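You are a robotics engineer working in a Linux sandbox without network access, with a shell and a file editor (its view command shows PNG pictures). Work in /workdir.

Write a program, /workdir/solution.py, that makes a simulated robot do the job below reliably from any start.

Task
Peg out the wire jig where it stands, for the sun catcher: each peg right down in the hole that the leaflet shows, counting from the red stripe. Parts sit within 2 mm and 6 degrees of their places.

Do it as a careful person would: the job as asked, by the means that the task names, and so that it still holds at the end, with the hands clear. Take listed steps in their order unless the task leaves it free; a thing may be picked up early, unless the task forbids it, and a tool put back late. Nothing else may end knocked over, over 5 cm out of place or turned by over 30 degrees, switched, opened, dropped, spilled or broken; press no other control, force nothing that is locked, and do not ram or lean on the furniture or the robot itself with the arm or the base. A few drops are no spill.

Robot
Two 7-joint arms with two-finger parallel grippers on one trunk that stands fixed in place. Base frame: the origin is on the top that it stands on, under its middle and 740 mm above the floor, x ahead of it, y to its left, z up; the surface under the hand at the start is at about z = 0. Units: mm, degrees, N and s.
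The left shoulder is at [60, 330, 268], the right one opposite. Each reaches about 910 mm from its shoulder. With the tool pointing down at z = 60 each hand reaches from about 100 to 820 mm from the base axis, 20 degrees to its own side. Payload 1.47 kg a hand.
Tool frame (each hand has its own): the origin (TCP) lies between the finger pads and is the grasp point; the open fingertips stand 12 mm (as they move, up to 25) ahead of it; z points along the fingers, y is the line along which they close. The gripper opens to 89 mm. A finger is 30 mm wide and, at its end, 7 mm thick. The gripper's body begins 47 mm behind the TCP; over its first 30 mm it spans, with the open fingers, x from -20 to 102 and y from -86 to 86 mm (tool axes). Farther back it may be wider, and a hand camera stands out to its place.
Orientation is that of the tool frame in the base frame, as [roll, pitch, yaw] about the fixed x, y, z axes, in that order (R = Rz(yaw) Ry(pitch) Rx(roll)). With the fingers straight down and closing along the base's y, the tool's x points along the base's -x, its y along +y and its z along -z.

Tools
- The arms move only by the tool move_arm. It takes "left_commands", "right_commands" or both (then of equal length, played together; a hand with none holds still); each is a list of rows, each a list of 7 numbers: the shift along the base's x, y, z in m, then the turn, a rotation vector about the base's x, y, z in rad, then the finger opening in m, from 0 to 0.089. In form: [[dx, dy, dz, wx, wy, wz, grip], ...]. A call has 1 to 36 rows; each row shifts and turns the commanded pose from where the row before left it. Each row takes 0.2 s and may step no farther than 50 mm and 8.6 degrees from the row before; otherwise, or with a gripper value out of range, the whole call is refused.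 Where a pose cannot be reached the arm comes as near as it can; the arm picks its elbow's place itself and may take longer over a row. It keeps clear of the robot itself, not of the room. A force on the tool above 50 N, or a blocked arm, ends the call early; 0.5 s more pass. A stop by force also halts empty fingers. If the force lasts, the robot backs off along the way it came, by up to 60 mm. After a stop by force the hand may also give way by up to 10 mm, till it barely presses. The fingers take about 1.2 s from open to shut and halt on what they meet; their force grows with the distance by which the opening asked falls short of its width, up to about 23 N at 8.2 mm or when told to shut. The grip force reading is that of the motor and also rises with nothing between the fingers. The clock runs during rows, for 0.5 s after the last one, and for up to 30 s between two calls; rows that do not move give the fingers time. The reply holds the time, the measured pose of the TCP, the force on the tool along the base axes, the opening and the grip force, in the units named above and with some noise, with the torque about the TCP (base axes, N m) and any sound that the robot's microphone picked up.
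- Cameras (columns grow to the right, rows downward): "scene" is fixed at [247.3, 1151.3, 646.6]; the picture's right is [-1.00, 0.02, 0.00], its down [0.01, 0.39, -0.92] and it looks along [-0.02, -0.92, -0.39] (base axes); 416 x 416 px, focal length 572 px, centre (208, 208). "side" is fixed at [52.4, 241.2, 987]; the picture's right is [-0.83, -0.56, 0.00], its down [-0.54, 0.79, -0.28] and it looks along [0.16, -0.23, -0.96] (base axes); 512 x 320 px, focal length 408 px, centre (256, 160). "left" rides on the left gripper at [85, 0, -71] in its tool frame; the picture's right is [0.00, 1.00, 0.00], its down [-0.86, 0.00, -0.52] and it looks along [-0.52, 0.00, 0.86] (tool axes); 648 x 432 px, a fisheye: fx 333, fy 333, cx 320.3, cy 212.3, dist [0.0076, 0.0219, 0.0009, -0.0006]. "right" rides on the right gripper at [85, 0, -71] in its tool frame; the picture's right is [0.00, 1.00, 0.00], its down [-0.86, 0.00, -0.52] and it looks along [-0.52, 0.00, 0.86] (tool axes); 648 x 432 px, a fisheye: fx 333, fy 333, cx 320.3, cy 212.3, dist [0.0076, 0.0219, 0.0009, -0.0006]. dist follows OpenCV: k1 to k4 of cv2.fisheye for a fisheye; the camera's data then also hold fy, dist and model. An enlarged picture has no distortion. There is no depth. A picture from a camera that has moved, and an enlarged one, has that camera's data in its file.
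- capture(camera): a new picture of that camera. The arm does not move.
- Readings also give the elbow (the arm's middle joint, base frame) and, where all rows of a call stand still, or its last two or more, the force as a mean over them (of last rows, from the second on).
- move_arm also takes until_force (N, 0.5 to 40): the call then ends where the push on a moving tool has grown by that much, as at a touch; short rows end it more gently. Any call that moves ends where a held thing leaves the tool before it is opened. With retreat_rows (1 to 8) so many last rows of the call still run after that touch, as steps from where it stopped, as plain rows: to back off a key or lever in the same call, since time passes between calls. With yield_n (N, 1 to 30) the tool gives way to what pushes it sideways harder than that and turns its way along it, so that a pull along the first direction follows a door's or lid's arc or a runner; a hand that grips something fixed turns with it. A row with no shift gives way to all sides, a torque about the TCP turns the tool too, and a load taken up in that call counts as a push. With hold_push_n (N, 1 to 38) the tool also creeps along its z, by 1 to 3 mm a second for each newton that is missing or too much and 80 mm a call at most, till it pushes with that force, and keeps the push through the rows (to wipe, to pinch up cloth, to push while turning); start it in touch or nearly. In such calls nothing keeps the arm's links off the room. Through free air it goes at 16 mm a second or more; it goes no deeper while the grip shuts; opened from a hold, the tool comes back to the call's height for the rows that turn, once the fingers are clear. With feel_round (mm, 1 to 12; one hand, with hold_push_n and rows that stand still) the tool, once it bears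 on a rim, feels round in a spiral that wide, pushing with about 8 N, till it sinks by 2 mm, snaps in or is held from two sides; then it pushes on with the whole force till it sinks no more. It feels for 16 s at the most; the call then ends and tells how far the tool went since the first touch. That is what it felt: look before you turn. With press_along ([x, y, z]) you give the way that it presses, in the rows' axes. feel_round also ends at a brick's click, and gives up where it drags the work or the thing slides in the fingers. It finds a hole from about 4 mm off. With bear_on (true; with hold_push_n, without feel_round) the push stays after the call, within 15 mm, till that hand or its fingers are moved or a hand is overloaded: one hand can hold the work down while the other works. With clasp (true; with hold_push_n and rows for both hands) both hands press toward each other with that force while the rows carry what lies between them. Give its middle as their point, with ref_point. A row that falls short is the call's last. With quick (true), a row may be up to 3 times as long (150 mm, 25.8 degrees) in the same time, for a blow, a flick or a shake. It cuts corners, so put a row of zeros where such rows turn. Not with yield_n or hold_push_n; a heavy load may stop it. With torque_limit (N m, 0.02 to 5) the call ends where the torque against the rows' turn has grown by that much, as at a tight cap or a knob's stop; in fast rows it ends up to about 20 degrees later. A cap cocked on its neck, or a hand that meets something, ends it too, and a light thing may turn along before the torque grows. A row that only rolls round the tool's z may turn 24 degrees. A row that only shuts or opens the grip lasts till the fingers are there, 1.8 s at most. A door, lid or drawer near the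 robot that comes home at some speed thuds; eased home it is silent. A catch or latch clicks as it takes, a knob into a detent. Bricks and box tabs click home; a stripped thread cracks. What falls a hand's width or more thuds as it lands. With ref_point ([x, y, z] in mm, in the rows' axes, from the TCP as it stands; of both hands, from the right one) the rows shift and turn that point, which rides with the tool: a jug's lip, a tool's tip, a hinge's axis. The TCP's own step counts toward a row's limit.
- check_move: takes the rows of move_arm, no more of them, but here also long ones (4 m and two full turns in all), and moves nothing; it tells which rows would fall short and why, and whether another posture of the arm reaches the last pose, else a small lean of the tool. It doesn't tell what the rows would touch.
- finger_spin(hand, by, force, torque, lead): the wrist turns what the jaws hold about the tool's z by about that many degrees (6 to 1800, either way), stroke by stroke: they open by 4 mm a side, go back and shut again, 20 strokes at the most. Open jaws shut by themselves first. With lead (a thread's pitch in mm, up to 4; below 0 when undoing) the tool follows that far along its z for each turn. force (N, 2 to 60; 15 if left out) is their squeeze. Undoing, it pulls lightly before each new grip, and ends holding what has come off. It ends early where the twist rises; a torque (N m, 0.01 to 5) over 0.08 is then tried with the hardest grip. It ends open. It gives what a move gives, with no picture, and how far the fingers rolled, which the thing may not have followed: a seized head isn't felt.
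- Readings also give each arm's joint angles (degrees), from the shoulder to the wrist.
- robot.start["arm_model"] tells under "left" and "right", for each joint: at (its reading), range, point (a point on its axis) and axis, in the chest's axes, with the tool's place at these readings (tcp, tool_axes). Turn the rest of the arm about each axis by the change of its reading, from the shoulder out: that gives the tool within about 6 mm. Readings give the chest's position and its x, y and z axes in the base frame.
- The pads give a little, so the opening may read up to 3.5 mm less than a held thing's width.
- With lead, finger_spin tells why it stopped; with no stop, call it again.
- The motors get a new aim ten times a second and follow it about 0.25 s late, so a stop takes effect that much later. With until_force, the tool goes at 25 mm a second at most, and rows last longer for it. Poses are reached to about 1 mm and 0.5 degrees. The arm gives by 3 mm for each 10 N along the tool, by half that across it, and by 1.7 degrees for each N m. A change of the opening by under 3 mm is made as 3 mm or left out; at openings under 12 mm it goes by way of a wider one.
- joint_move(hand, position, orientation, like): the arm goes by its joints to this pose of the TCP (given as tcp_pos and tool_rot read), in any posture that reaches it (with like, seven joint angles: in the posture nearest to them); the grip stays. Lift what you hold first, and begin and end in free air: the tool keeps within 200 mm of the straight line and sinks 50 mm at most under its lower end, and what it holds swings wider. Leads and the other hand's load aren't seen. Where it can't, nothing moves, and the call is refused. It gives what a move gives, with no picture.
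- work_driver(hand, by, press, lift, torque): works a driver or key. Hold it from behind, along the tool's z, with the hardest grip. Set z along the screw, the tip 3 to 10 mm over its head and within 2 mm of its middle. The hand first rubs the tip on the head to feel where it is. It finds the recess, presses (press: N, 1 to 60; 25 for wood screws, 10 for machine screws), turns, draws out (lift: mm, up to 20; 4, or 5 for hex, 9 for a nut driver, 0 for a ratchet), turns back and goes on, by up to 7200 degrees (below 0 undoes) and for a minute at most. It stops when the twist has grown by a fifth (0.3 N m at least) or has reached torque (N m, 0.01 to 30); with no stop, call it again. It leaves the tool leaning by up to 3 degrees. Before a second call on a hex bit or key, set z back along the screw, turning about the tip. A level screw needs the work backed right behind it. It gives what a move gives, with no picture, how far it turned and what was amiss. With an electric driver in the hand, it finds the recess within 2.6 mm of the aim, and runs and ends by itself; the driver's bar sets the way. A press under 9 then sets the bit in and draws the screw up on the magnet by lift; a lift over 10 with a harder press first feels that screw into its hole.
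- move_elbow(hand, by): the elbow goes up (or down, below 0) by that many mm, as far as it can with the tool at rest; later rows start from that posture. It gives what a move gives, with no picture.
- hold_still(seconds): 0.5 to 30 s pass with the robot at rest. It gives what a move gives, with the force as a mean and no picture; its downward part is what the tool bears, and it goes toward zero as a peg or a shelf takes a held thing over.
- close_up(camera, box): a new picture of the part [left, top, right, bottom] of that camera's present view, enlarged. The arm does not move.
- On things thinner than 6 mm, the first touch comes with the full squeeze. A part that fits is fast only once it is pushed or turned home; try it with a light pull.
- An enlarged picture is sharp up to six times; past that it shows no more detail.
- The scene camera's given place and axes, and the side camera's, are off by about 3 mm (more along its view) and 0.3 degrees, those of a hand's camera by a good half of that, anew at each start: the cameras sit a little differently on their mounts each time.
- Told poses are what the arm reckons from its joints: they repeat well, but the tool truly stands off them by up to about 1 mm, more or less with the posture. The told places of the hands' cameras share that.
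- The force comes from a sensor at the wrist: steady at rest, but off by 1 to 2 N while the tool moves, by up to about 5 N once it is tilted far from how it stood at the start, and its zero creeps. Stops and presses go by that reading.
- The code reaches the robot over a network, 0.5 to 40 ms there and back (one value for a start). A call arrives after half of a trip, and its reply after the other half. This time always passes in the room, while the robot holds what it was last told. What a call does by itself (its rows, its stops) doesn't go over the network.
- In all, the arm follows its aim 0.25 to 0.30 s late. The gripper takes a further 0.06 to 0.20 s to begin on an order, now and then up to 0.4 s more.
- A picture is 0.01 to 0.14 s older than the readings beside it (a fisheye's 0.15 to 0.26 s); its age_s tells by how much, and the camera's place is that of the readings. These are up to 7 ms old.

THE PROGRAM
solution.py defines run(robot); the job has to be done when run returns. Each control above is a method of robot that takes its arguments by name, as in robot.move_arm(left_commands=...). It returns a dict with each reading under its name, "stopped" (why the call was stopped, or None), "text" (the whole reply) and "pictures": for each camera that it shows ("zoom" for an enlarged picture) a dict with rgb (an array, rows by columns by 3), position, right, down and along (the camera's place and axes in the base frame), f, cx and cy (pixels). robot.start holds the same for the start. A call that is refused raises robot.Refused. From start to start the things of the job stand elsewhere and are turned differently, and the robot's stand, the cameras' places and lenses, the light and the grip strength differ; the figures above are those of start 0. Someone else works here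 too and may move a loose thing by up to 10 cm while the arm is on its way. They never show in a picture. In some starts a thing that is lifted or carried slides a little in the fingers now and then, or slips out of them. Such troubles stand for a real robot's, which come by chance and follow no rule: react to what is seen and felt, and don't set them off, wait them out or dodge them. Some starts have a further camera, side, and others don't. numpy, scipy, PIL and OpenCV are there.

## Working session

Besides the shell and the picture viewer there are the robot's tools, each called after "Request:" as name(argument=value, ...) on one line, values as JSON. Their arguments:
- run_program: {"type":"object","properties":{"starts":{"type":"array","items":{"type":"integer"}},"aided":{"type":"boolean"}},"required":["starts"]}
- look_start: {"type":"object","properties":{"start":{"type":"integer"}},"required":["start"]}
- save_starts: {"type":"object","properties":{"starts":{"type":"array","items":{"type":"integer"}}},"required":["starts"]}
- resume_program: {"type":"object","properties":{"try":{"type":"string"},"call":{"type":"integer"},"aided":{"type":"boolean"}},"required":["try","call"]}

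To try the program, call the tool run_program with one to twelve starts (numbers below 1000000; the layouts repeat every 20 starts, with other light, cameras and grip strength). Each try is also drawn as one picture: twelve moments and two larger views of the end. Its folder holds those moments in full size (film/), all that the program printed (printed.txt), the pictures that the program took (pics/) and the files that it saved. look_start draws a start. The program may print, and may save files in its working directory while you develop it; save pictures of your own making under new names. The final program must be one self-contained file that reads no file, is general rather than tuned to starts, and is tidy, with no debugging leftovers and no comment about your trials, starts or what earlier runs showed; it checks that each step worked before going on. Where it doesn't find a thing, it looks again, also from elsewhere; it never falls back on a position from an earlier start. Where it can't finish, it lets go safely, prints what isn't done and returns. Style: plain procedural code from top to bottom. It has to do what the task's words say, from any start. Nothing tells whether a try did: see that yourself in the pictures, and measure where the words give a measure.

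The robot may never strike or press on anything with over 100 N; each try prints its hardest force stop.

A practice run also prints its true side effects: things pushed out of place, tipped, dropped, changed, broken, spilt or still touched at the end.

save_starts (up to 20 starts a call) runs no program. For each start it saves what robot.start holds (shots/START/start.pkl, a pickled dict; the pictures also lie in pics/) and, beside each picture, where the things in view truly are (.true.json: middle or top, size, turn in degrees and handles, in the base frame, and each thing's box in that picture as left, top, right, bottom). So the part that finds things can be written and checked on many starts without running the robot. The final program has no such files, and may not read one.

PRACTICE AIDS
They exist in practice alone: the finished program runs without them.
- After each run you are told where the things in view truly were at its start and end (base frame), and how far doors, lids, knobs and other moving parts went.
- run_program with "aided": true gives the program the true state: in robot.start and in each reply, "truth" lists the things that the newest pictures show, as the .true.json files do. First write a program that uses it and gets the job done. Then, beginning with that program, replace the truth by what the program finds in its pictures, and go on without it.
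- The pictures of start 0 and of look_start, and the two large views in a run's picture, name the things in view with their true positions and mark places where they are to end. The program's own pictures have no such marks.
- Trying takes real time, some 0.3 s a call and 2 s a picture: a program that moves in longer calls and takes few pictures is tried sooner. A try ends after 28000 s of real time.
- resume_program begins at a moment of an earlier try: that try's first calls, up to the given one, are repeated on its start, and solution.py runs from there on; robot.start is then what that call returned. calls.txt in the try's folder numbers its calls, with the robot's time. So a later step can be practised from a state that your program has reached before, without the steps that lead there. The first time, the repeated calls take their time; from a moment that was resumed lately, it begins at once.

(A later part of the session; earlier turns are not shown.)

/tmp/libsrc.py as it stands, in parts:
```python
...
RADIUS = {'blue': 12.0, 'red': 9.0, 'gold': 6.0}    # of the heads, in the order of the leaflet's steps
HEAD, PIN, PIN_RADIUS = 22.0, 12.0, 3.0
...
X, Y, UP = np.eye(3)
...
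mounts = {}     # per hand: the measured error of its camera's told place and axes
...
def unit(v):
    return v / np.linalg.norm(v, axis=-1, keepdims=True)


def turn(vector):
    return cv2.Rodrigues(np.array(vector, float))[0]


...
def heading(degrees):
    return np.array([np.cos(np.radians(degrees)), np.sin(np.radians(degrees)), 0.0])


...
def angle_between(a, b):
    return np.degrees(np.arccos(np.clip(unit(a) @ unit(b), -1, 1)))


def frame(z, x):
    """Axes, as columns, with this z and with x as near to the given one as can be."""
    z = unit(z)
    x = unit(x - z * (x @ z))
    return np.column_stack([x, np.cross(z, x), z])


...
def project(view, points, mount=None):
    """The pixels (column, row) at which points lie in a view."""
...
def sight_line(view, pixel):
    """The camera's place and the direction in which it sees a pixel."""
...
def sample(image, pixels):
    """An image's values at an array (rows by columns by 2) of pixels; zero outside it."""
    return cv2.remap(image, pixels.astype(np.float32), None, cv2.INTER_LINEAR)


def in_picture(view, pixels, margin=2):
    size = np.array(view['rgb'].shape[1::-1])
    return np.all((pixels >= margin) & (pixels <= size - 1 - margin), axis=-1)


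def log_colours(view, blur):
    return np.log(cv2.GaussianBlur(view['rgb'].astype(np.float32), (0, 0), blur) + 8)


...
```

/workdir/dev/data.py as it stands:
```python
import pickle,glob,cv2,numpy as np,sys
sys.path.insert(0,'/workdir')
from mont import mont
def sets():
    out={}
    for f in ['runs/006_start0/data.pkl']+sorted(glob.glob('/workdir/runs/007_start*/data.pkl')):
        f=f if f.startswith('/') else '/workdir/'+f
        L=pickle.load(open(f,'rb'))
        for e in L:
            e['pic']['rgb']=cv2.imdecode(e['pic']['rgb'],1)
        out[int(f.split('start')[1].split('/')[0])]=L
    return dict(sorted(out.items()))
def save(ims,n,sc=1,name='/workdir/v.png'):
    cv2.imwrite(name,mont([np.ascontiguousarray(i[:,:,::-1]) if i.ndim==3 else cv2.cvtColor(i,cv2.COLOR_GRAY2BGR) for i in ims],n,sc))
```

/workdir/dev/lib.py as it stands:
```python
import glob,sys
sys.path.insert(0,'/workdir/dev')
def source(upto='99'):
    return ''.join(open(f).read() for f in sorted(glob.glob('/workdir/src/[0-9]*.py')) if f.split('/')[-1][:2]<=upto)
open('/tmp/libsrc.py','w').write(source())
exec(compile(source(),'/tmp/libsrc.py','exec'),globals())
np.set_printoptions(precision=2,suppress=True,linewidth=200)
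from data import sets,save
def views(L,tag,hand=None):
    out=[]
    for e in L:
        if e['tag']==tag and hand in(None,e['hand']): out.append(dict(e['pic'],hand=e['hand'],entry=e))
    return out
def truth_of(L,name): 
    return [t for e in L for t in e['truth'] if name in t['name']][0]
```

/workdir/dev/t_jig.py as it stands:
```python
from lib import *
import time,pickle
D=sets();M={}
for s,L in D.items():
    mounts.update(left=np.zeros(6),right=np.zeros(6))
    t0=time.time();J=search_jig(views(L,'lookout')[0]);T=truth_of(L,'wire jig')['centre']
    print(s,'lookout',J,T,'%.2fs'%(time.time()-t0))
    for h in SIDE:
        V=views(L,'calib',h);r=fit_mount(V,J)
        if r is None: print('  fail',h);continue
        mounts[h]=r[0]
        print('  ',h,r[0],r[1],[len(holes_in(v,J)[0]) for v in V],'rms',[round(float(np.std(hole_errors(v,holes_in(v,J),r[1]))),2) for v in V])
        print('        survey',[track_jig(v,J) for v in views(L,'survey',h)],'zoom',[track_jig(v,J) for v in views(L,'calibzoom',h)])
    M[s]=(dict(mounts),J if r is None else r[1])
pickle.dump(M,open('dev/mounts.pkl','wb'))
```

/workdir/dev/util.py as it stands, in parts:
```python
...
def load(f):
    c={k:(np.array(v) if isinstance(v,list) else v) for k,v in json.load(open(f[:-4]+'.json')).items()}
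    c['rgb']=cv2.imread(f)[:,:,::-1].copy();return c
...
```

View /workdir/v.png

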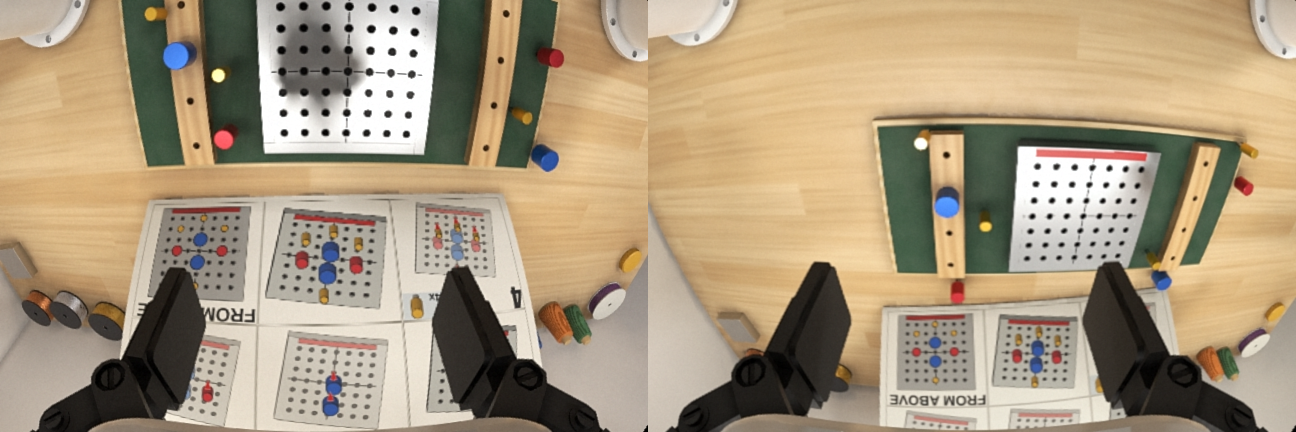

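```bash
cd /workdir && cat >> dev/lib.py <<'E'
import pickle
def true_peg(t):
    col=[c for c in RADIUS if c in t['name']][0]
    a=np.radians(t['tilt']);ax=-np.cos(a)*UP+np.sin(a)*heading(t['yaw']-90)
    if t['tilt']<10: ax=-UP
    return dict(colour=col,centre=np.array(t['centre'],float)-6*ax,axis=ax)
def hull_mask(v,peg,grow=0):
    F=frame(peg['axis'],np.array([.3,.8,.1]));r=RADIUS[peg['colour']]+grow
    P=np.array([peg['centre']+F@(r*heading(a)+s*(11+grow)*UP) for a in range(0,360,15) for s in(-1,1)])
    m=np.zeros(v['rgb'].shape[:2],np.uint8);cv2.fillConvexPoly(m,cv2.convexHull(np.rint(project(v,P)).astype(np.int32)),1);return m>0
def all_pegs(L):
    out={}
    for e in L:
        for t in e['truth']:
            if 'peg' in t['name']: out[(t['name'],round(t['centre'][0]/8),round(t['centre'][1]/8))]=true_peg(t)
    return list(out.values())
E
sed -i 's/J=search_jig(views(L,.lookout.)\[0\]);/J=search_jig(views(L,"lookout")[0]) if s!=5 else np.array([180,-15,0,27.]);/' dev/t_jig.py && python dev/t_jig.py | grep -v survey | tail -21 && cat > dev/t_col.py <<'E'
from lib import *
D=sets();M=pickle.load(open('dev/mounts.pkl','rb'))
H={k:np.zeros((200,200)) for k in ['bg','gold','red','blue']};W=[]
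for s,L in D.items():
    mounts.update(M[s][0]);P=all_pegs(L)
    for v in views(L,'peg'):
        c=log_colours(v,1.5);u=np.stack([c[...,0]-c[...,1],c[...,1]-c[...,2]],-1)
        bg=np.ones(c.shape[:2],bool)
        for p in P:
            if np.linalg.norm(p['centre']-v['entry']['peg']['centre'])<120: bg&=~hull_mask(v,p,3)
        p=true_peg(v['entry']['peg']);m=hull_mask(v,p,-1.2)
        for k,mm in (('bg',bg),(p['colour'],m)):
            if mm.sum(): H[k]+=np.histogram2d(u[mm][:,1],u[mm][:,0],200,[[-2,2],[-2,2]])[0]/mm.sum()
ims=[]
for k,h in H.items():
    g=np.clip(np.log10(h/h.sum()+1e-9)+6,0,4)/4*255;g=cv2.applyColorMap(cv2.resize(g[::-1].astype(np.uint8),(600,600),interpolation=0),cv2.COLORMAP_TURBO)[:,:,::-1].copy()
    for t in range(0,600,75): g[t]=g[t]//2+60;g[:,t]=g[:,t]//2+60
    cv2.putText(g,k,(10,30),0,1,(255,255,255),2);ims.append(g)
save(ims,2)
E
python dev/t_col.py
```

```text
5 lookout [180. -15.   0.  27.] [180.0, -15.0, 19.0] 0.00s
   left [-0.38  1.18 -0.55  0.12 -0.17  0.11] [180.52 -14.57   0.35  27.  ] [49, 49, 49] rms [0.07, 0.09, 0.1]
   right [-1.12 -0.65 -0.94  0.23 -0.24 -0.12] [179.57 -15.04   0.02  27.  ] [49, 49, 49] rms [0.12, 0.12, 0.05]
7 lookout [280.47  35.2   -0.21  27.  ] [280.0, 35.0, 19.0] 0.15s
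   left [-0.73 -0.12 -1.07 -0.05 -0.02  0.24] [279.52  34.91   0.38  27.  ] [49, 49, 49] rms [0.09, 0.07, 0.05]
   right [-0.12 -1.3   1.    0.1   0.07 -0.07] [279.9   34.79  -0.3   27.  ] [49, 49, 49] rms [0.09, 0.04, 0.1]
8 lookout [331.69 -14.94   0.08  27.  ] [330.0, -15.0, 19.0] 0.14s
   left [ 0.3   0.77  4.31 -0.02 -0.    0.01] [329.77 -14.73   0.02  27.  ] [49, 49, 49] rms [0.05, 0.06, 0.06]
   right [ 0.25 -1.12  0.12 -0.01  0.11  0.01] [329.87 -15.34   0.04  27.  ] [49, 49, 49] rms [0.07, 0.07, 0.06]
9 lookout [328.58  33.48  -0.05  27.  ] [330.0, 35.0, 19.0] 0.14s
   left [1.26 0.7  3.21 0.02 0.21 0.02] [330.04  34.87  -0.26  27.  ] [49, 49, 49] rms [0.07, 0.1, 0.06]
   right [ 0.55  0.38  1.8   0.15 -0.11 -0.16] [330.46  34.79  -0.14  27.  ] [49, 49, 49] rms [0.05, 0.06, 0.07]
11 lookout [ 329.63 -112.99    0.13   27.  ] [330.0, -115.0, 19.0] 0.14s
   left [0.29 0.71 0.58 0.01 0.06 0.01] [ 329.87 -114.6     0.01   27.  ] [49, 49, 49] rms [0.05, 0.06, 0.04]
   right [-0.97  0.22  3.19  0.09  0.18 -0.15] [ 330.46 -114.39   -0.06   27.  ] [49, 49, 49] rms [0.09, 0.06, 0.11]
12 lookout [328.46 -13.52  -0.25  27.  ] [330.0, -15.0, 19.0] 0.14s
   left [-1.39  2.04  0.88  0.01  0.03 -0.41] [330.   -15.16  -0.1   27.  ] [49, 49, 49] rms [0.07, 0.06, 0.05]
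   right [-1.08  0.77  0.    0.13  0.19 -0.21] [330.27 -14.96  -0.52  27.  ] [49, 49, 49] rms [0.08, 0.06, 0.05]
14 lookout [326.84  85.83   0.02  27.  ] [330.0, 85.0, 19.0] 0.14s
   left [-0.1   1.14  0.44 -0.1  -0.14  0.07] [330.05  85.36   0.18  27.  ] [49, 49, 49] rms [0.09, 0.12, 0.05]
   right [-0.55  1.83  1.45  0.06 -0.04 -0.  ] [329.67  84.84   0.09  27.  ] [49, 49, 49] rms [0.05, 0.04, 0.06]
```

View /workdir/v.png

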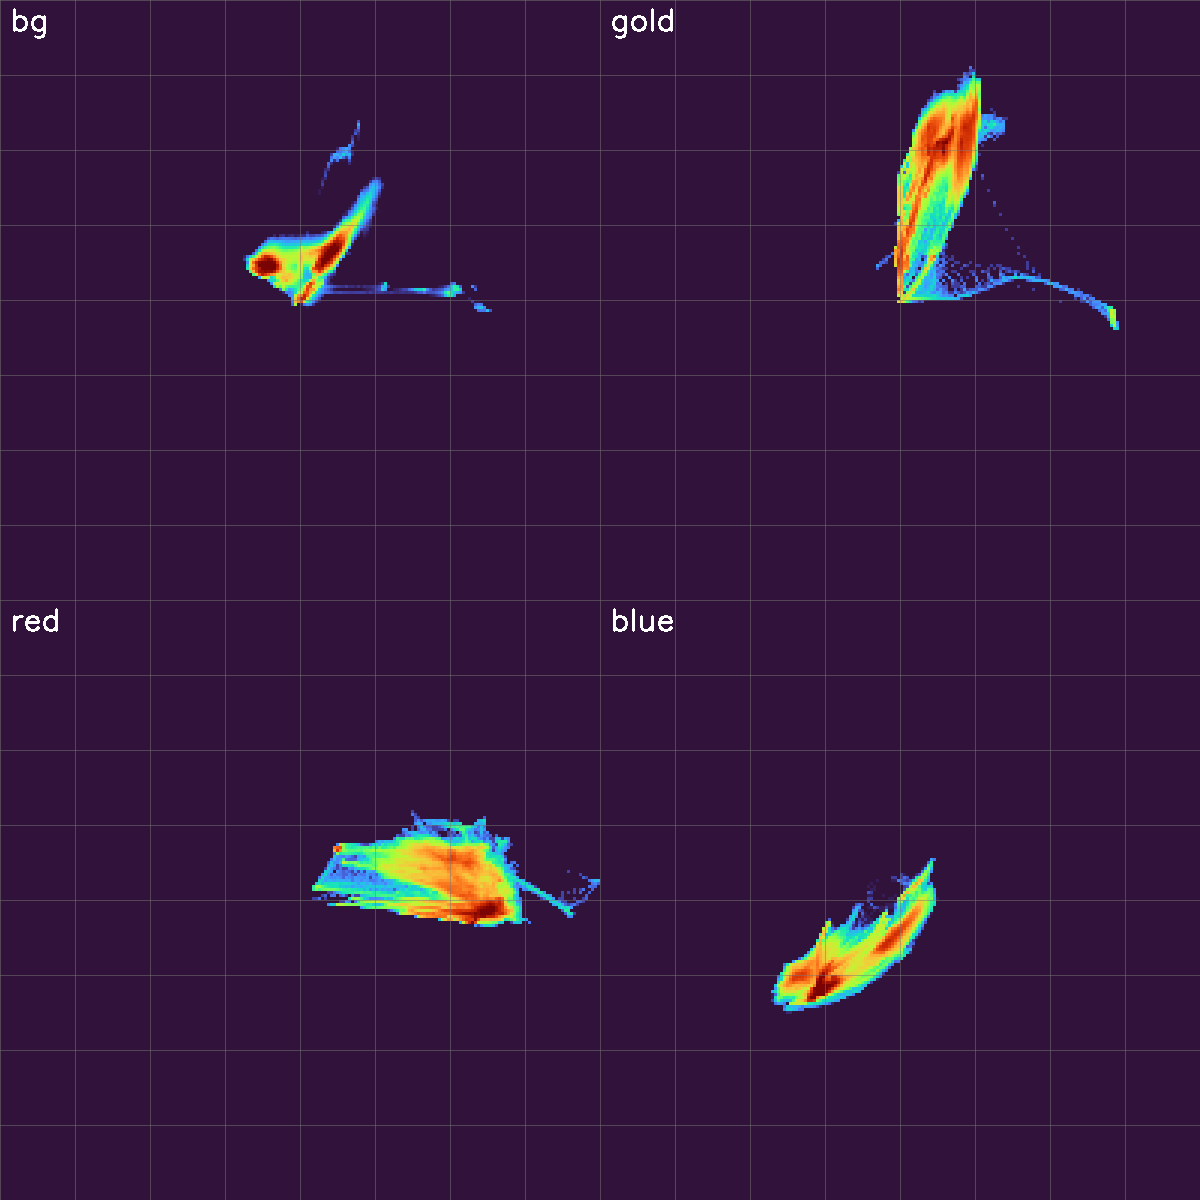

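```bash
cd /workdir && cat > src/40_pegs.py <<'E'

# ---------------------------------------------------------------- seeing pegs

def tint(view, colour):
    """For each pixel, from 0 to 1: whether it has a peg's colour rather than wood's, the mat's or steel's."""
    if colour not in view:
        red, green, blue = np.moveaxis(log_colours(view, 0.6 if 'dist' in view else 1.2), 2, 0)
        warm, yellow = red - green, green - blue
        margin = {'blue': np.minimum(-yellow - 0.09, blue - red - 0.2),
                  'red': warm - 0.28 - 0.6 * np.maximum(yellow, 0),
                  'gold': np.minimum(yellow - np.maximum(0.48, 0.3 + 1.15 * warm), warm + 0.12)}[colour]
        view[colour] = np.clip(0.5 + margin / 0.2, 0, 1)
    return view[colour]

E
cat > dev/t_tint.py <<'E'
from lib import *
D=sets();M=pickle.load(open('dev/mounts.pkl','rb'))
ims=[]
for s,L in D.items():
    if s in(5,14): continue
    for v in views(L,'peg'):
        m=np.stack([tint(v,'red')+tint(v,'gold'),tint(v,'gold'),tint(v,'blue')],-1)
        im=(np.clip(m,0,1)*200+v['rgb']*0.2).astype(np.uint8)
        ims.append(cv2.resize(im[150:500,150:500],(120,120),interpolation=cv2.INTER_AREA))
save(ims,16)
ims=[]
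for s in (1,8,9,11):
    for v in views(D[s],'survey')+views(D[s],'lookout'):
        m=np.stack([tint(v,'red')+tint(v,'gold'),tint(v,'gold'),tint(v,'blue')],-1)
        ims.append((np.clip(m,0,1)*200+v['rgb']*0.2).astype(np.uint8))
save(ims,3,1,'v2.png')
E
python dev/t_tint.py
```

```text
(no output)
```

View /workdir/v.png

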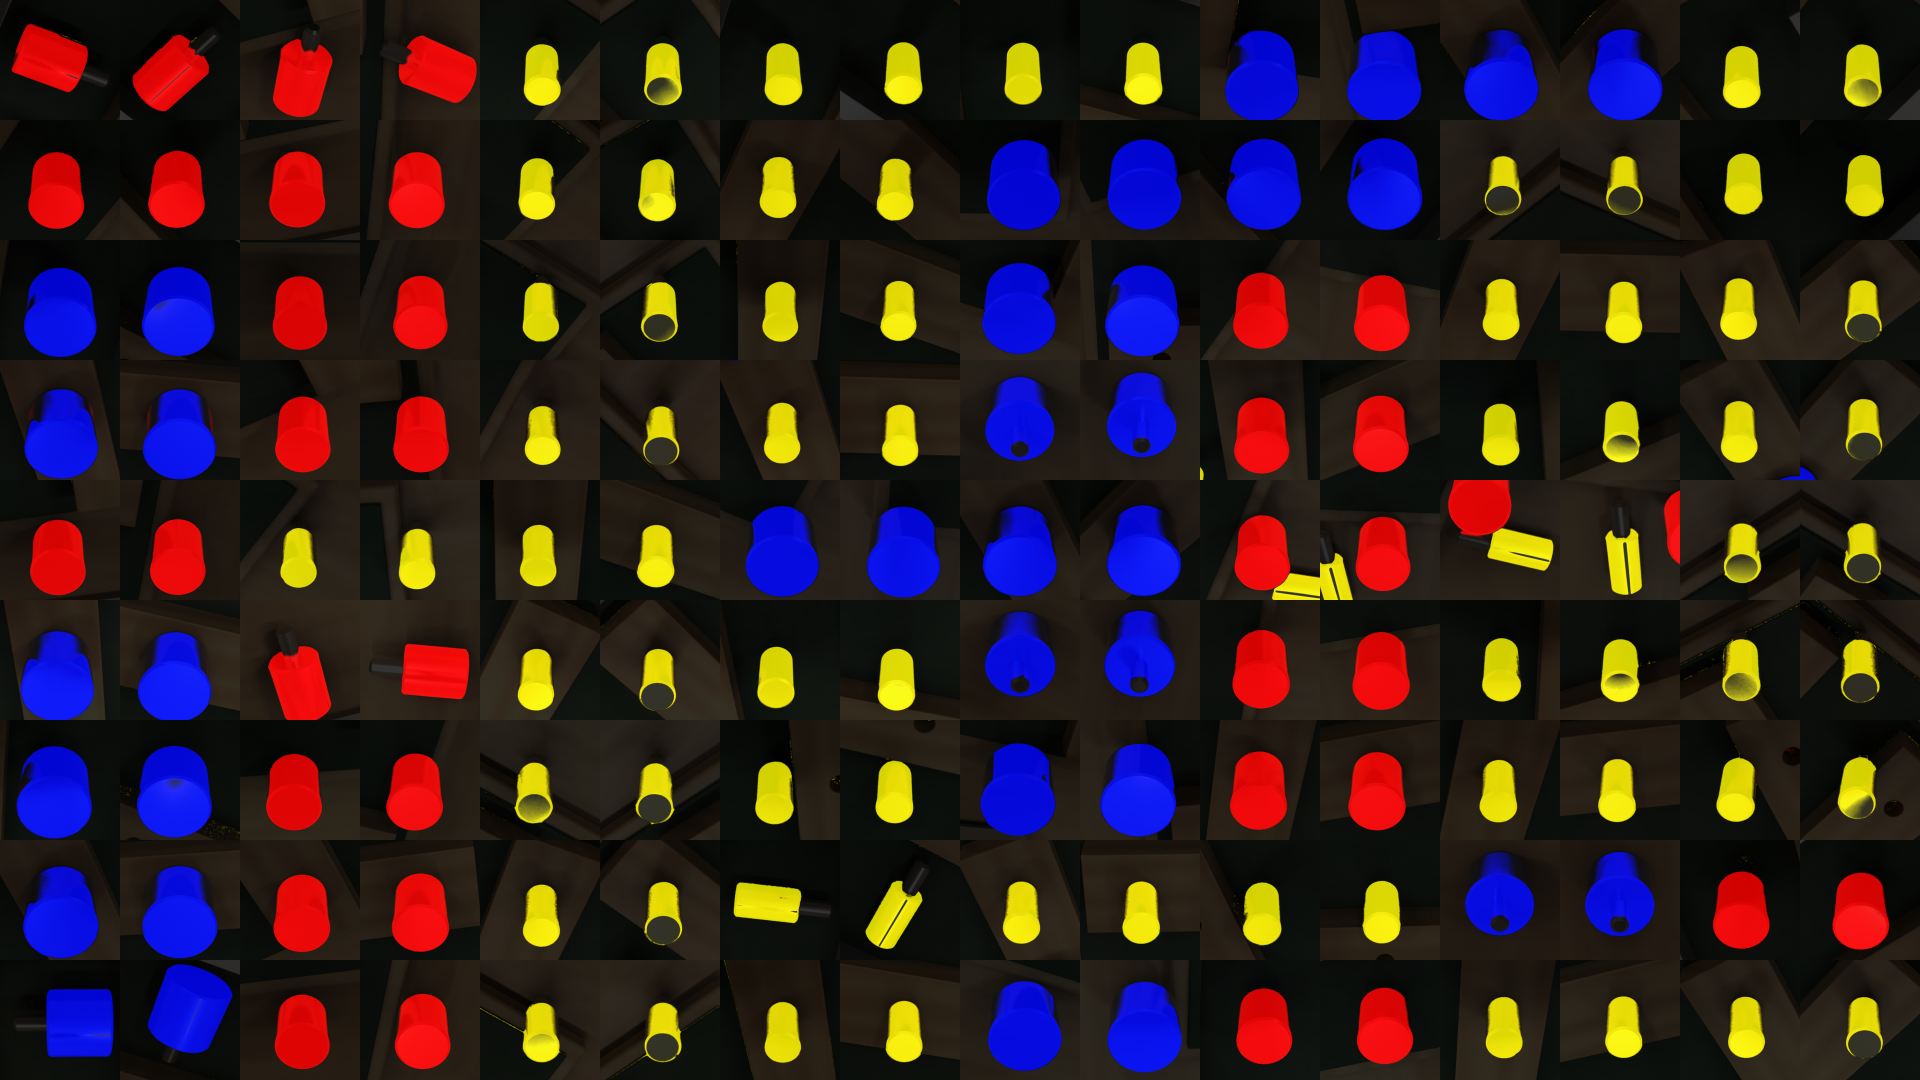

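View /workdir/v2.png

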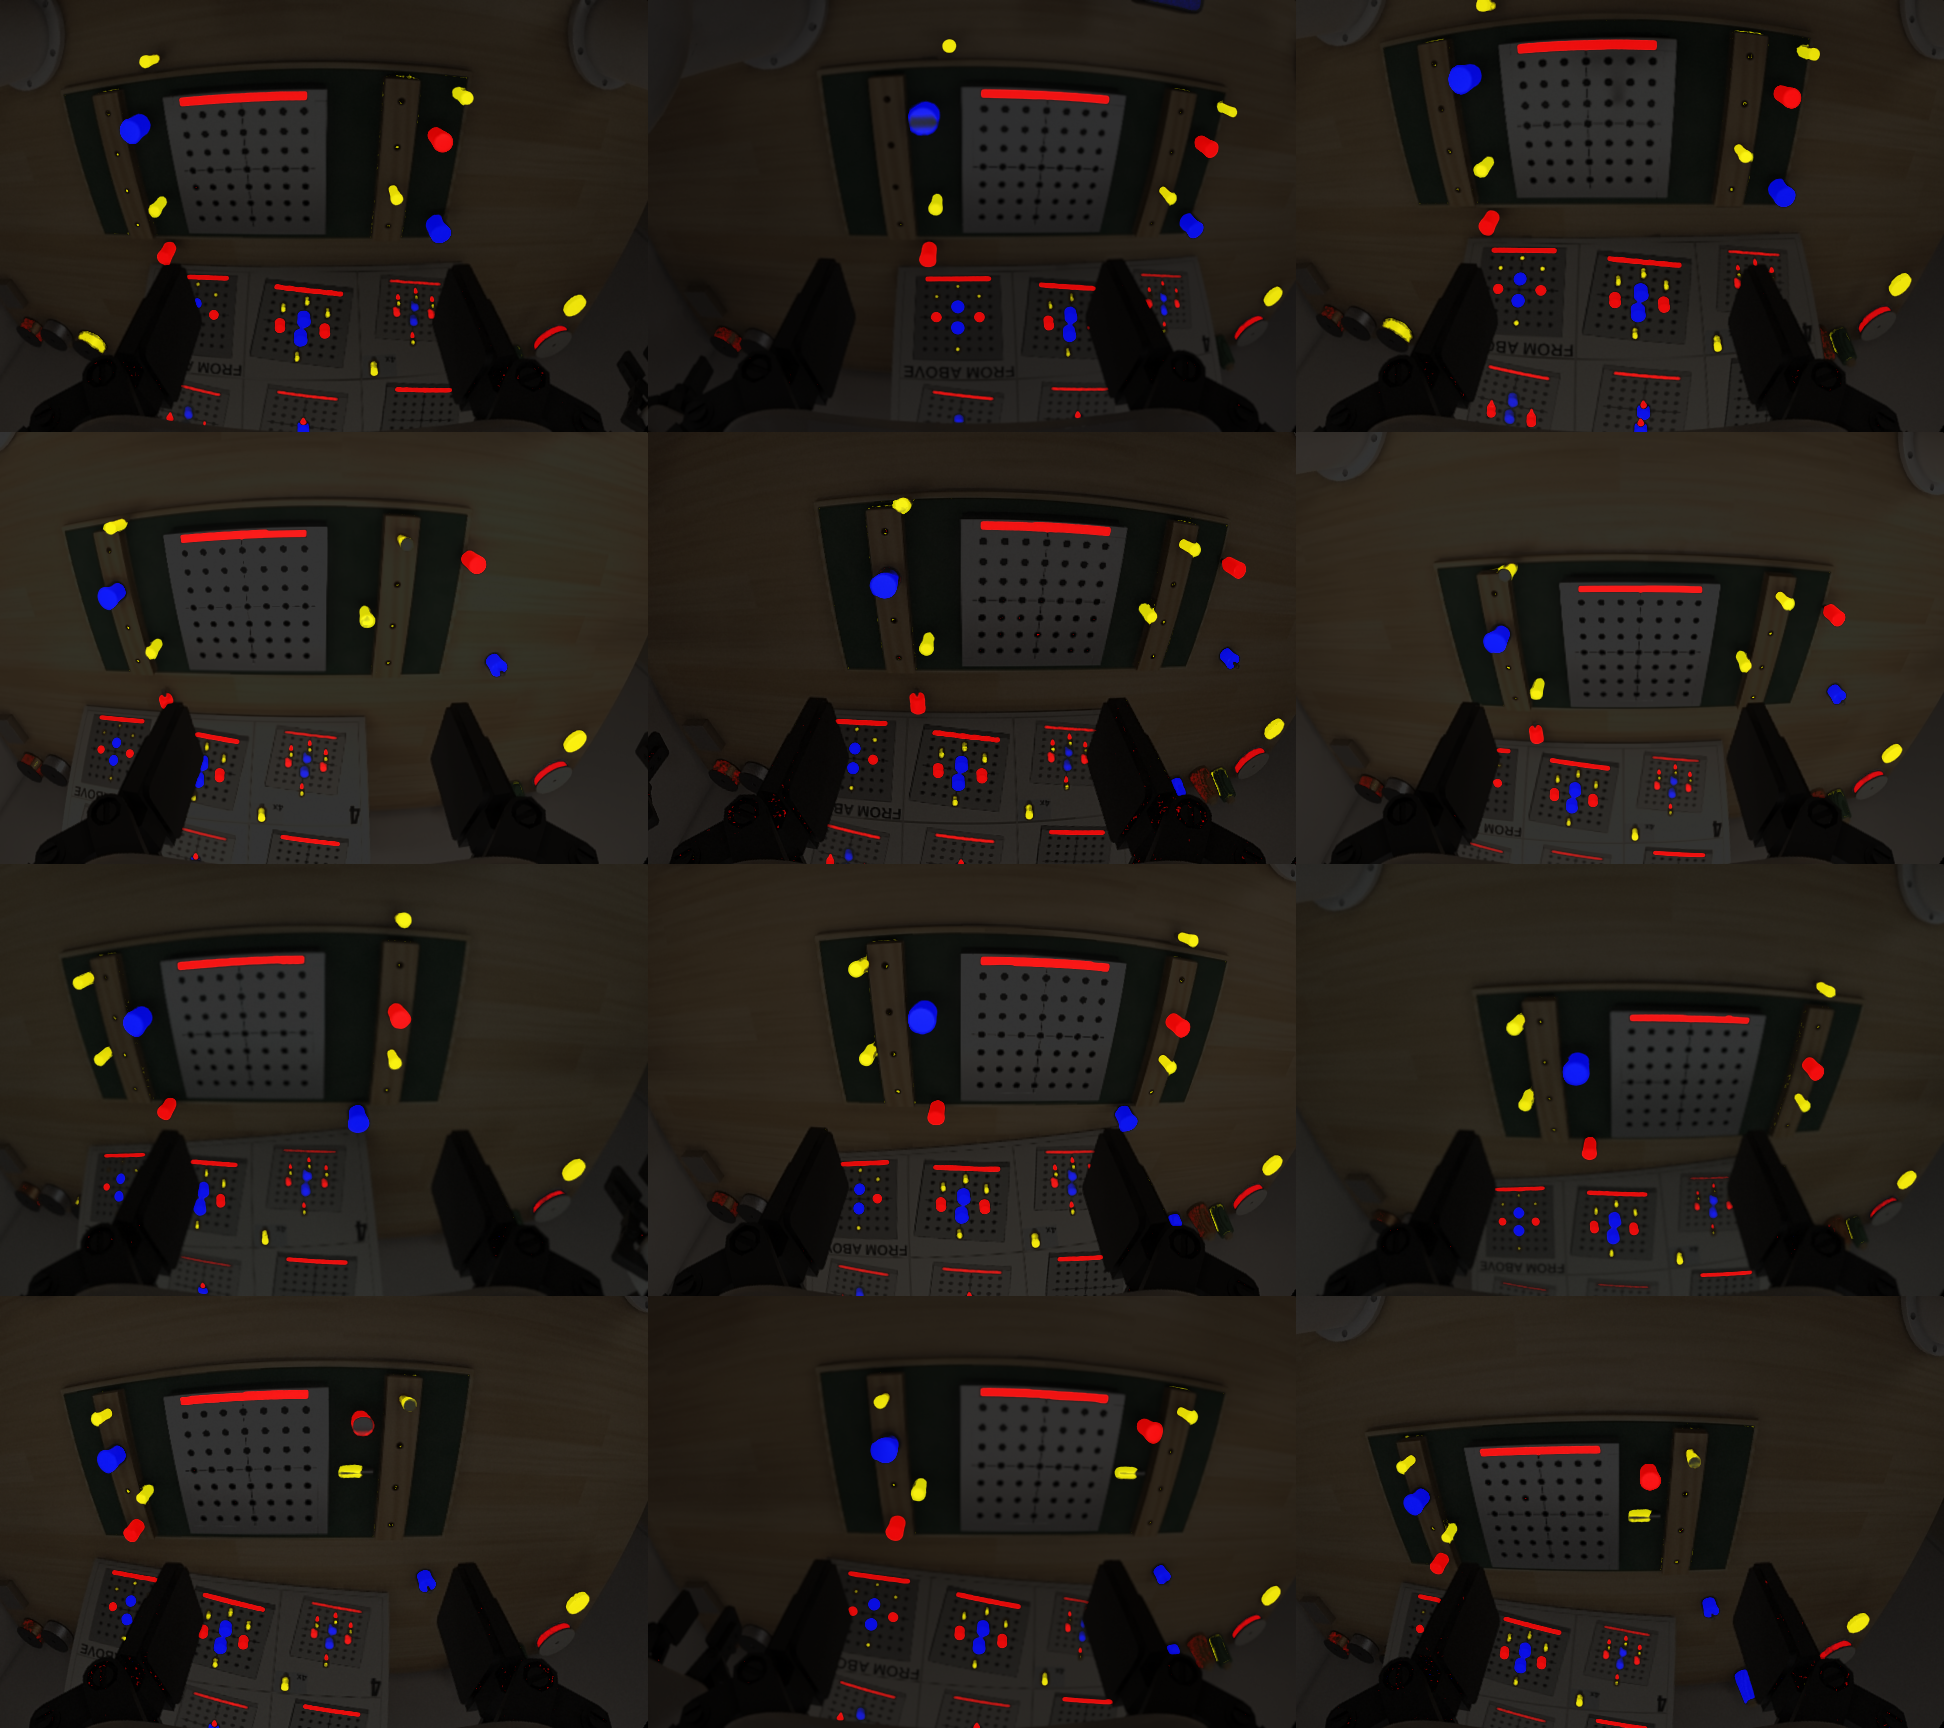

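```bash
cd /workdir && cat >> src/40_pegs.py <<'E'

def patches(view, colour):
    """The convex hulls, in pixels, of a colour's patches."""
    size = 3 if 'dist' in view else 7
    mask = cv2.morphologyEx((tint(view, colour) > 0.5).astype(np.uint8), cv2.MORPH_CLOSE, np.ones((3, 3)))
    cv2.fillPoly(mask, cv2.findContours(mask, cv2.RETR_EXTERNAL, cv2.CHAIN_APPROX_SIMPLE)[0], 1)
    mask = cv2.morphologyEx(mask, cv2.MORPH_OPEN, np.ones((size, size)))
    return [cv2.convexHull(c) for c in cv2.findContours(mask, cv2.RETR_EXTERNAL, cv2.CHAIN_APPROX_SIMPLE)[0]]


def sightings(view, colour):
    """The sight lines to the patches that are of about a peg's size and could lie on the bench."""
    lines = []
    for hull in patches(view, colour):
        moments = cv2.moments(hull)
        if moments['m00'] < 8:
            continue
        origin, way = sight_line(view, np.array([moments['m10'], moments['m01']]) / moments['m00'])
        if way[2] < -0.35:
            scale = (25 - origin[2]) / way[2] / view['f']
            fullness = moments['m00'] * scale ** 2 / (2 * RADIUS[colour] * HEAD)
            if 0.15 < fullness < 2.6 and 2 * cv2.minEnclosingCircle(hull)[1] * scale < 55:
                lines.append((origin, way))
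    return lines


def crossing(lines):
    """The point nearest to several sight lines, and the most by which one misses it."""
    across = [np.eye(3) - np.outer(way, way) for _, way in lines]
    point = np.linalg.solve(sum(across) + 1e-9 * np.eye(3), sum(a @ o for a, (o, _) in zip(across, lines)))
    return point, max(np.linalg.norm(a @ (point - o)) for a, (o, _) in zip(across, lines))


def spot_heads(views, colour):
    """The places on the bench where at least two views agree on a head, the best attested first."""
    lines = [(k, line) for k, view in enumerate(views) for line in sightings(view, colour)]
    groups = []
    for (i, a), (j, b) in itertools.combinations(lines, 2):
        point, miss = crossing([a, b])
        if i != j and miss < 4 and -4 < point[2] < 52 and angle_between(a[1], b[1]) > 6:
            group = [n for n, (_, (o, way)) in enumerate(lines) if np.linalg.norm(np.cross(point - o, way)) < 5]
            groups.append((-len(group), miss, group))
    heads, used = [], set()
    for _, _, group in sorted(groups):
        group = [n for n in group if n not in used]
        if len({lines[n][0] for n in group}) >= 2:
            used.update(group)
            point = crossing([lines[n][1] for n in group])[0]
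            if -4 < point[2] < 52 and all(np.linalg.norm(point - head) > 11 for head in heads):
                heads.append(point)
    return heads


def cylinder(centre, axis, radius, length, rings=None):
    """Points around a cylinder: on its chamfered ends or, with rings, evenly along it."""
    ends = [(radius - 0.6, length / 2), (radius, length / 2 - 0.6)]
    levels = [(r, s * z) for r, z in ends for s in (-1, 1)]
    if rings:
        levels = [(radius, z) for z in np.linspace(-length / 2, length / 2, rings)]
    angles = np.radians(np.arange(0, 360, 12))
    local = [np.column_stack([r * np.cos(angles), r * np.sin(angles), np.full(len(angles), z)]) for r, z in levels]
    return centre + np.concatenate(local) @ frame(axis, np.roll(np.abs(axis), 1) * [1, -2, 3]).T


def outline(view, points, count=56):
    """Evenly spread points on the outline of a convex body, and the step in pixels of 1 mm outward."""
    pixels = project(view, points)
    hull = cv2.convexHull(pixels.astype(np.float32), clockwise=False, returnPoints=False)[:, 0]
    hull = np.append(hull, hull[0])
    sides = np.diff(pixels[hull], axis=0)
    run = np.append(0, np.cumsum(np.linalg.norm(sides, axis=1)))
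    stations = (np.arange(count) + 0.5) * run[-1] / count
    side = np.searchsorted(run, stations) - 1
    share = ((stations - run[side]) / (run[side + 1] - run[side]))[:, None]
    on = points[hull[side]] * (1 - share) + points[hull[side + 1]] * share
    depth = (on - view['position']) @ view['along']
    return on, unit(sides[side] @ [[0, -1], [1, 0]]) * view['f'] / depth[:, None]


def edge_offsets(view, peg, reach):
    """Along a head's outline: its points, their outward steps, and where and how clearly its colour ends."""
    on, outward = outline(view, cylinder(peg['centre'], peg['axis'], RADIUS[peg['colour']], HEAD))
    pixels = project(view, on)
    offsets = np.linspace(-reach - 0.5, reach + 0.5, int(20 * reach) + 11)
    profiles = sample(tint(view, peg['colour']), pixels[:, None] + outward[:, None] * offsets[:, None])
    drop = -ndimage.gaussian_filter1d(profiles, 2, axis=1, order=1, mode='nearest') * 5
    best = np.argmax(drop * np.exp(-0.5 * (offsets / reach) ** 2), axis=1)
    clear = np.clip(2 * drop[np.arange(len(on)), best] - 0.2, 0, 1)
    return on, outward, offsets[best], clear * in_picture(view, pixels + outward * offsets[best, None], 6)


def fit_head(views, peg, freedoms, reaches=(8, 8, 6, 4, 3, 2, 1.5, 1, 1)):
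    """The peg, moved till its head's outline lies on the edges seen; its 'fit' is the share that does.

    Each freedom is a shift and a turn, six numbers, of the size that is to be expected.
    """
    freedoms = np.array(freedoms, float)
    for reach in reaches:
        rows, wanted = [0.5 * np.eye(len(freedoms))], [np.zeros(len(freedoms))]
        for view in views:
            on, outward, offsets, clear = edge_offsets(view, peg, reach)
            moved = on + 0.01 * (freedoms[:, None, :3] + np.cross(freedoms[:, None, 3:], on - peg['centre']))
            slope = 100 * ((project(view, moved) - project(view, on)) * outward).sum(2) / (outward ** 2).sum(1)
            weight = np.sqrt(clear / (1 + (2.5 * offsets / reach) ** 2))
            rows.append(slope.T * weight[:, None])
            wanted.append(offsets * weight)
        move = np.linalg.lstsq(np.concatenate(rows), np.concatenate(wanted), rcond=None)[0] @ freedoms
        peg = dict(peg, centre=peg['centre'] + move[:3], axis=turn(move[3:]) @ peg['axis'])
    return dict(peg, fit=np.mean([outline_fit(view, peg, 0.5) for view in views]))


def outline_fit(view, peg, tolerance):
    """The share of a head's outline along which its colour ends within this tolerance."""
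    _, _, offsets, clear = edge_offsets(view, peg, 2 * tolerance)
    return np.mean(clear * (np.abs(offsets) <= tolerance))


def pin_contrast(view, peg, end):
    """How clearly a pin shows at one end (1 or -1, along the axis) of a head."""
    tip = peg['centre'] + end * peg['axis'] * (HEAD / 2 + PIN - 3)
    on, outward = outline(view, cylinder(tip, peg['axis'], PIN_RADIUS, 6))
    outer = end * (on - tip) @ peg['axis'] > -2
    pixels, outward = project(view, on[outer]), outward[outer]
    profiles = sample(log_colours(view, 1.5), pixels[:, None] + outward[:, None] * np.linspace(-1.5, 1.2, 10)[:, None])
    return np.quantile(np.linalg.norm(np.ptp(profiles, axis=1), axis=1), 0.25)


SHIFTS = [[*(3 * way), 0, 0, 0] for way in np.eye(3)]
TILTS = [[0, 0, 0, *(0.2 * way)] for way in np.eye(3)]


def fit_loose_peg(views, colour, near):
    """The peg of this colour that enlarged views show nearest to a place, or None."""
    heads = sorted(spot_heads(views, colour), key=lambda head: np.linalg.norm(head - near))
    start = heads[0] if heads else near
    guesses = [dict(colour=colour, centre=start, axis=axis) for axis in (-UP, *map(heading, range(0, 180, 30)))]
    peg = max((fit_head(views, guess, SHIFTS + TILTS) for guess in guesses), key=lambda found: found['fit'])
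    if peg['fit'] < 0.4:
        return None
    if peg['axis'][2] > 0:
        peg['axis'] = -peg['axis']
    if angle_between(peg['axis'], -UP) < 7:
        peg = fit_head(views, dict(peg, axis=-UP), SHIFTS, (1.5, 1, 1))
    below, above = (np.mean([pin_contrast(view, peg, end) for view in views]) for end in (1, -1))
    peg['dbg']=(below,above)
    if above > (0.3 if peg['axis'][2] < -0.8 else below):
        peg['axis'] = -peg['axis']
    return peg

E
cat > dev/t_peg.py <<'E'
from lib import *
import time
D=sets();M=pickle.load(open('dev/mounts.pkl','rb'))
E=[]
for s,L in D.items():
    mounts.update(M[s][0]);V=views(L,'peg')
    for a,b in zip(V[::2],V[1::2]):
        t=true_peg(a['entry']['peg']);t0=time.time()
        p=fit_loose_peg([a,b],t['colour'],t['centre']+[3,-3,4])
        if p is None: print(s,t,'NONE');continue
        e=p['centre']-t['centre'];an=angle_between(p['axis'],t['axis'])
        E.append([*e,an,p['fit'],*p['dbg']])
        if np.abs(e).max()>1.3 or an>1 or p['fit']<0.7 or t['axis'][2]>-.9 or p['dbg'][1]>0.15: print(s,t['colour'],t['centre'],t['axis'],'err',e,'%.1f fit %.2f'%(an,p['fit']),np.array(p['dbg']),'%.2fs'%(time.time()-t0))
E=np.array(E);print(len(E),np.median(E,0),E.std(0))
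for s,L in D.items():
    mounts.update(M[s][0]);V=views(L,'survey')+views(L,'lookout')+views(L,'calib');P=all_pegs(L)
    for VV,nm in((V[:3],'3'),(V,'all')):
        out=[]
        for c in RADIUS:
            H=spot_heads(VV,c);T=[p for p in P if p['colour']==c]
            out+=['%s%.1f'%(c[0],min([np.linalg.norm(h-p['centre']) for h in H]+[99])) for p in T]
            out+=['X%s%s'%(c[0],(h-[*M[s][1][:2],0]).round()) for h in H if min(np.linalg.norm(h-p['centre']) for p in T)>8]
        print(s,nm,*out)
E
python dev/t_peg.py
```

```text
0 red [259.1  82.   20. ] [-0.02  1.   -0.  ] err [-0.35  0.56  0.43] 0.5 fit 0.94 [0.12 1.15] 0.13s
0 red [ 393.32 -182.52   10.75] [-0.89 -0.41  0.21] err [ 0.55 -4.44  0.58] 50.4 fit 0.91 [0.03 0.66] 0.10s
0 blue [ 258. -160.   36.] [-0. -0. -1.] err [-1.02 -0.28  0.61] 0.0 fit 0.65 [0.06 0.08] 0.10s
1 gold [ 116. -152.   23.] [-0. -0. -1.] err [-0.3   0.09  0.65] 0.0 fit 0.64 [0.41 0.27] 0.10s
2 gold [353. 230.  36.] [-0. -0. -1.] err [-1.61 -0.45  0.27] 0.0 fit 0.76 [0.38 0.06] 0.10s
2 gold [263. -60.  36.] [-0. -0. -1.] err [-1.73  0.36  0.07] 0.0 fit 0.56 [0.44 0.05] 0.10s
3 blue [ 308. -210.   36.] [-0. -0. -1.] err [-0.35  0.03 -0.14] 0.0 fit 0.67 [0.36 0.05] 0.10s
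3 gold [256. 166.  23.] [-0. -0. -1.] err [-0.31  0.04  0.46] 180.0 fit 0.54 [0.4  0.39] 0.11s
3 gold [ 353. -210.   36.] [-0. -0. -1.] err [-0.31 -0.05 -0.34] 0.0 fit 0.65 [0.28 0.05] 0.10s
3 blue [497. 152.  11.] [0. 0. 1.] err [ 0.38 -0.93  0.01] 0.0 fit 0.71 [0.05 1.15] 0.10s
3 gold [ 263. -210.   36.] [-0. -0. -1.] err [-0.96 -0.99 -0.34] 0.0 fit 0.67 [0.48 0.04] 0.10s
5 gold [ 83. 140.  34.] [-0. -0. -1.] err [-1.44 -1.47 -2.42] 0.0 fit 0.93 [0.31 0.03] 0.11s
5 blue [ 158. -160.   36.] [-0. -0. -1.] err [0.16 0.28 0.39] 0.0 fit 0.69 [0.08 0.08] 0.10s
5 gold [ 178. -124.   34.] [-0. -0. -1.] err [0.79 0.4  0.41] 0.0 fit 1.00 [0.33 0.16] 0.10s
7 red [ 384. -135.   23.] [-0. -0. -1.] err [ 0.04  0.08 -0.03] 0.0 fit 1.00 [0.15 0.19] 0.10s
7 blue [ 258. -110.   36.] [-0. -0. -1.] err [-1.13 -0.09  0.35] 0.0 fit 0.70 [0.05 0.08] 0.10s
7 gold [303.35 271.15   6.  ] [-0.22  0.97 -0.  ] err [-3.05 12.13 -0.37] 177.6 fit 0.88 [0.47 0.01] 0.10s
7 gold [ 176. -117.   23.] [-0. -0. -1.] err [-0.49  0.26  0.08] 0.0 fit 0.71 [0.37 0.18] 0.10s
8 blue [ 308. -160.   36.] [-0. -0. -1.] err [-0.42 -0.34  0.19] 0.0 fit 0.68 [0.25 0.02] 0.11s
8 red [ 475.   -148.21    9.  ] [-1.    0.03 -0.  ] err [ 0.26 -0.25  0.3 ] 0.4 fit 0.96 [0.08 0.36] 0.10s
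8 gold [262. 130.  36.] [-0. -0. -1.] err [ 0.2  -0.14  0.86] 0.0 fit 0.60 [0.56 0.04] 0.10s
8 blue [411. 274.  11.] [-0.  0.  1.] err [-0.25  0.42 -0.62] 0.0 fit 0.64 [0.06 1.28] 0.10s
9 gold [220. 179.  23.] [-0. -0. -1.] err [ 0.39 -0.21  0.73] 180.0 fit 0.76 [0.39 0.4 ] 0.10s
11 blue [ 308. -260.   36.] [-0. -0. -1.] err [ 0.23  0.04 -0.31] 0.0 fit 0.69 [0.3  0.08] 0.11s
11 gold [262.  30.  36.] [-0. -0. -1.] err [0.54 0.58 0.27] 0.0 fit 0.66 [0.43 0.14] 0.10s
11 gold [338.1 -16.   17. ] [-0.02  1.   -0.  ] err [0.25 1.14 0.25] 1.8 fit 0.96 [1.06 0.08] 0.10s
11 gold [ 352. -232.   34.] [-0. -0. -1.] err [0.53 0.59 0.29] 0.0 fit 0.98 [0.28 0.16] 0.10s
11 blue [495.  92.  11.] [0. 0. 1.] err [-0.44  0.09  0.14] 0.0 fit 0.57 [0.05 1.22] 0.10s
12 blue [ 308.9 -111.    23. ] [ 0.02 -1.   -0.  ] err [ 1.21 -0.32 -0.29] 2.8 fit 1.00 [0.02 1.01] 0.10s
12 gold [ 262. -160.   36.] [-0. -0. -1.] err [1.04 0.13 0.11] 0.0 fit 0.64 [0.51 0.04] 0.11s
14 blue [308. -60.  36.] [-0. -0. -1.] err [-0.64  0.11  0.21] 0.0 fit 0.68 [0.16 0.03] 0.11s
14 gold [243. -80.  36.] [-0. -0. -1.] err [0.11 0.45 0.3 ] 0.0 fit 0.68 [0.54 0.04] 0.10s
88 [-0.12  0.07  0.25  0.    0.9   0.28  0.07] [ 0.65  1.43  0.41 32.84  0.14  0.18  0.27]
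0 3 b1.0 b3.4 r0.8 r9.1 Xr[ 118. -175.    7.] g3.6 g2.9 g14.3 g2.0 Xg[-73. -94.  47.]
0 all b0.9 b3.2 Xb[181. -90.  50.] r1.0 r5.8 Xr[168. -73.  16.] g0.7 g2.8 g0.8 g1.7 Xg[186.  21.  51.] Xg[182.  49.  44.] Xg[ 357. -400.    1.]
1 3 b3.3 b1.8 Xb[175. -86.  44.] r1.4 r5.2 g1.1 g3.9 g3.3 g1.9
1 all b0.9 b0.9 Xb[168. -83.  51.] r0.7 r1.8 Xr[144. -66.  27.] Xr[157.  39.  30.] g0.9 g1.9 g1.6 g3.3 Xg[168.  28.  51.] Xg[164.  56.  44.]
2 3 b0.3 b1.0 Xb[ 192. -185.   49.] r1.9 r1.0 g1.9 g3.8 g2.8 g2.8
2 all b1.6 b1.4 Xb[ 191. -185.   50.] r1.1 r0.9 Xr[292. -78.  -2.] Xr[ 249. -233.   14.] g1.0 g3.1 g1.9 g2.5 Xg[191. -74.  50.] Xg[187. -46.  43.] Xg[223. -40.  26.]
3 3 b10.4 b4.4 Xb[174. 221.   5.] Xb[ 188. -215.   43.] r3.2 r9.1 Xr[ 100. -174.   28.] g5.1 g5.3 g1.7 g2.7
3 all b0.6 b2.5 Xb[ 181. -210.   50.] Xb[200.  70.  31.] Xb[190.  60.  50.] r0.6 r1.1 Xr[ 160. -200.   23.] g0.8 g0.6 g2.1 g1.9 Xg[173. -99.  52.] Xg[167. -71.  44.]
5 3 b0.9 b4.8 Xb[ 162. -149.   50.] Xb[208. 146.  17.] r1.3 r2.1 Xr[ 187. -131.   49.] Xr[ 186. -184.   52.] g4.6 g1.2 g4.1 g4.6 Xg[155. -10.  45.] Xg[161. -39.  51.]
5 all b1.0 b1.7 Xb[ 167. -152.   49.] Xb[160. 121.  51.] r0.8 r1.1 Xr[ 188. -132.   48.] Xr[ 200. -168.   27.] Xr[193. -59.  48.] Xr[256. -28.  -3.] g1.7 g0.7 g1.0 g1.5 Xg[164. -41.  50.] Xg[159. -12.  42.]
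7 3 b5.1 b2.7 Xb[ 161. -218.   50.] r2.4 r4.3 g1.4 g99.0 g3.7 g5.3
7 all b2.9 b2.8 Xb[ 161. -216.   50.] Xb[201.  61.  43.] r3.4 r1.1 Xr[ 140. -200.   27.] Xr[ 240. -117.   14.] g1.0 g14.3 g1.2 g1.5 Xg[ 19. 249.  10.]
8 3 b4.8 b2.4 Xb[ 189. -213.   52.] r2.4 r10.4 Xr[ 138. -131.   16.] g5.4 g1.0 g1.8 g1.7
8 all b2.9 b2.5 Xb[ 191. -215.   49.] r0.9 r1.2 Xr[ 183. -232.    8.] g2.0 g2.1 g0.8 g0.9 Xg[ 192. -103.   51.] Xg[241. -90.   7.]
9 3 b2.3 b1.4 Xb[173.  58.  52.] Xb[ 206. -211.   49.] r1.7 r1.1 g3.4 g2.9 g1.8 g1.2
9 all b2.0 b0.8 Xb[ 205. -211.   50.] r1.5 r1.5 Xr[ 195. -225.   11.] Xr[ 278. -110.    8.] g1.7 g2.0 g0.7 g1.1 Xg[184. -72.  44.] Xg[ 191. -100.   51.]
11 3 b3.0 b2.1 Xb[ 174. -184.   49.] r8.0 r0.5 Xr[-51. 104.  41.] g6.0 g1.5 g1.4 g2.3
11 all b1.4 b2.0 Xb[ 173. -184.   50.] Xb[362. 321.  13.] r1.3 r0.5 Xr[ 226. -233.   12.] g1.7 g1.4 g1.8 g0.7 Xg[187. -45.  44.] Xg[188. -74.  51.]
12 3 b3.1 b1.3 r1.7 r2.6 g3.1 g3.8 g9.4 g2.6 Xg[ -71. -141.   44.]
12 all b1.2 b1.1 Xb[ 187. -167.   49.] r1.5 r1.3 g1.8 g2.5 g1.6 g1.5 Xg[182. -26.  44.] Xg[187. -55.  51.]
14 3 b3.0 b3.2 Xb[ 189. -169.   47.] r2.2 r0.8 g0.6 g2.4 g3.6 g3.3 Xg[ 291. -328.   46.]
14 all b2.5 b3.1 Xb[ 186. -168.   49.] r1.5 r0.8 Xr[ 169. -180.   19.] g0.9 g0.8 g0.8 g2.0 Xg[174. -29.  44.] Xg[180. -57.  50.] Xg[ 291. -328.   46.]
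```

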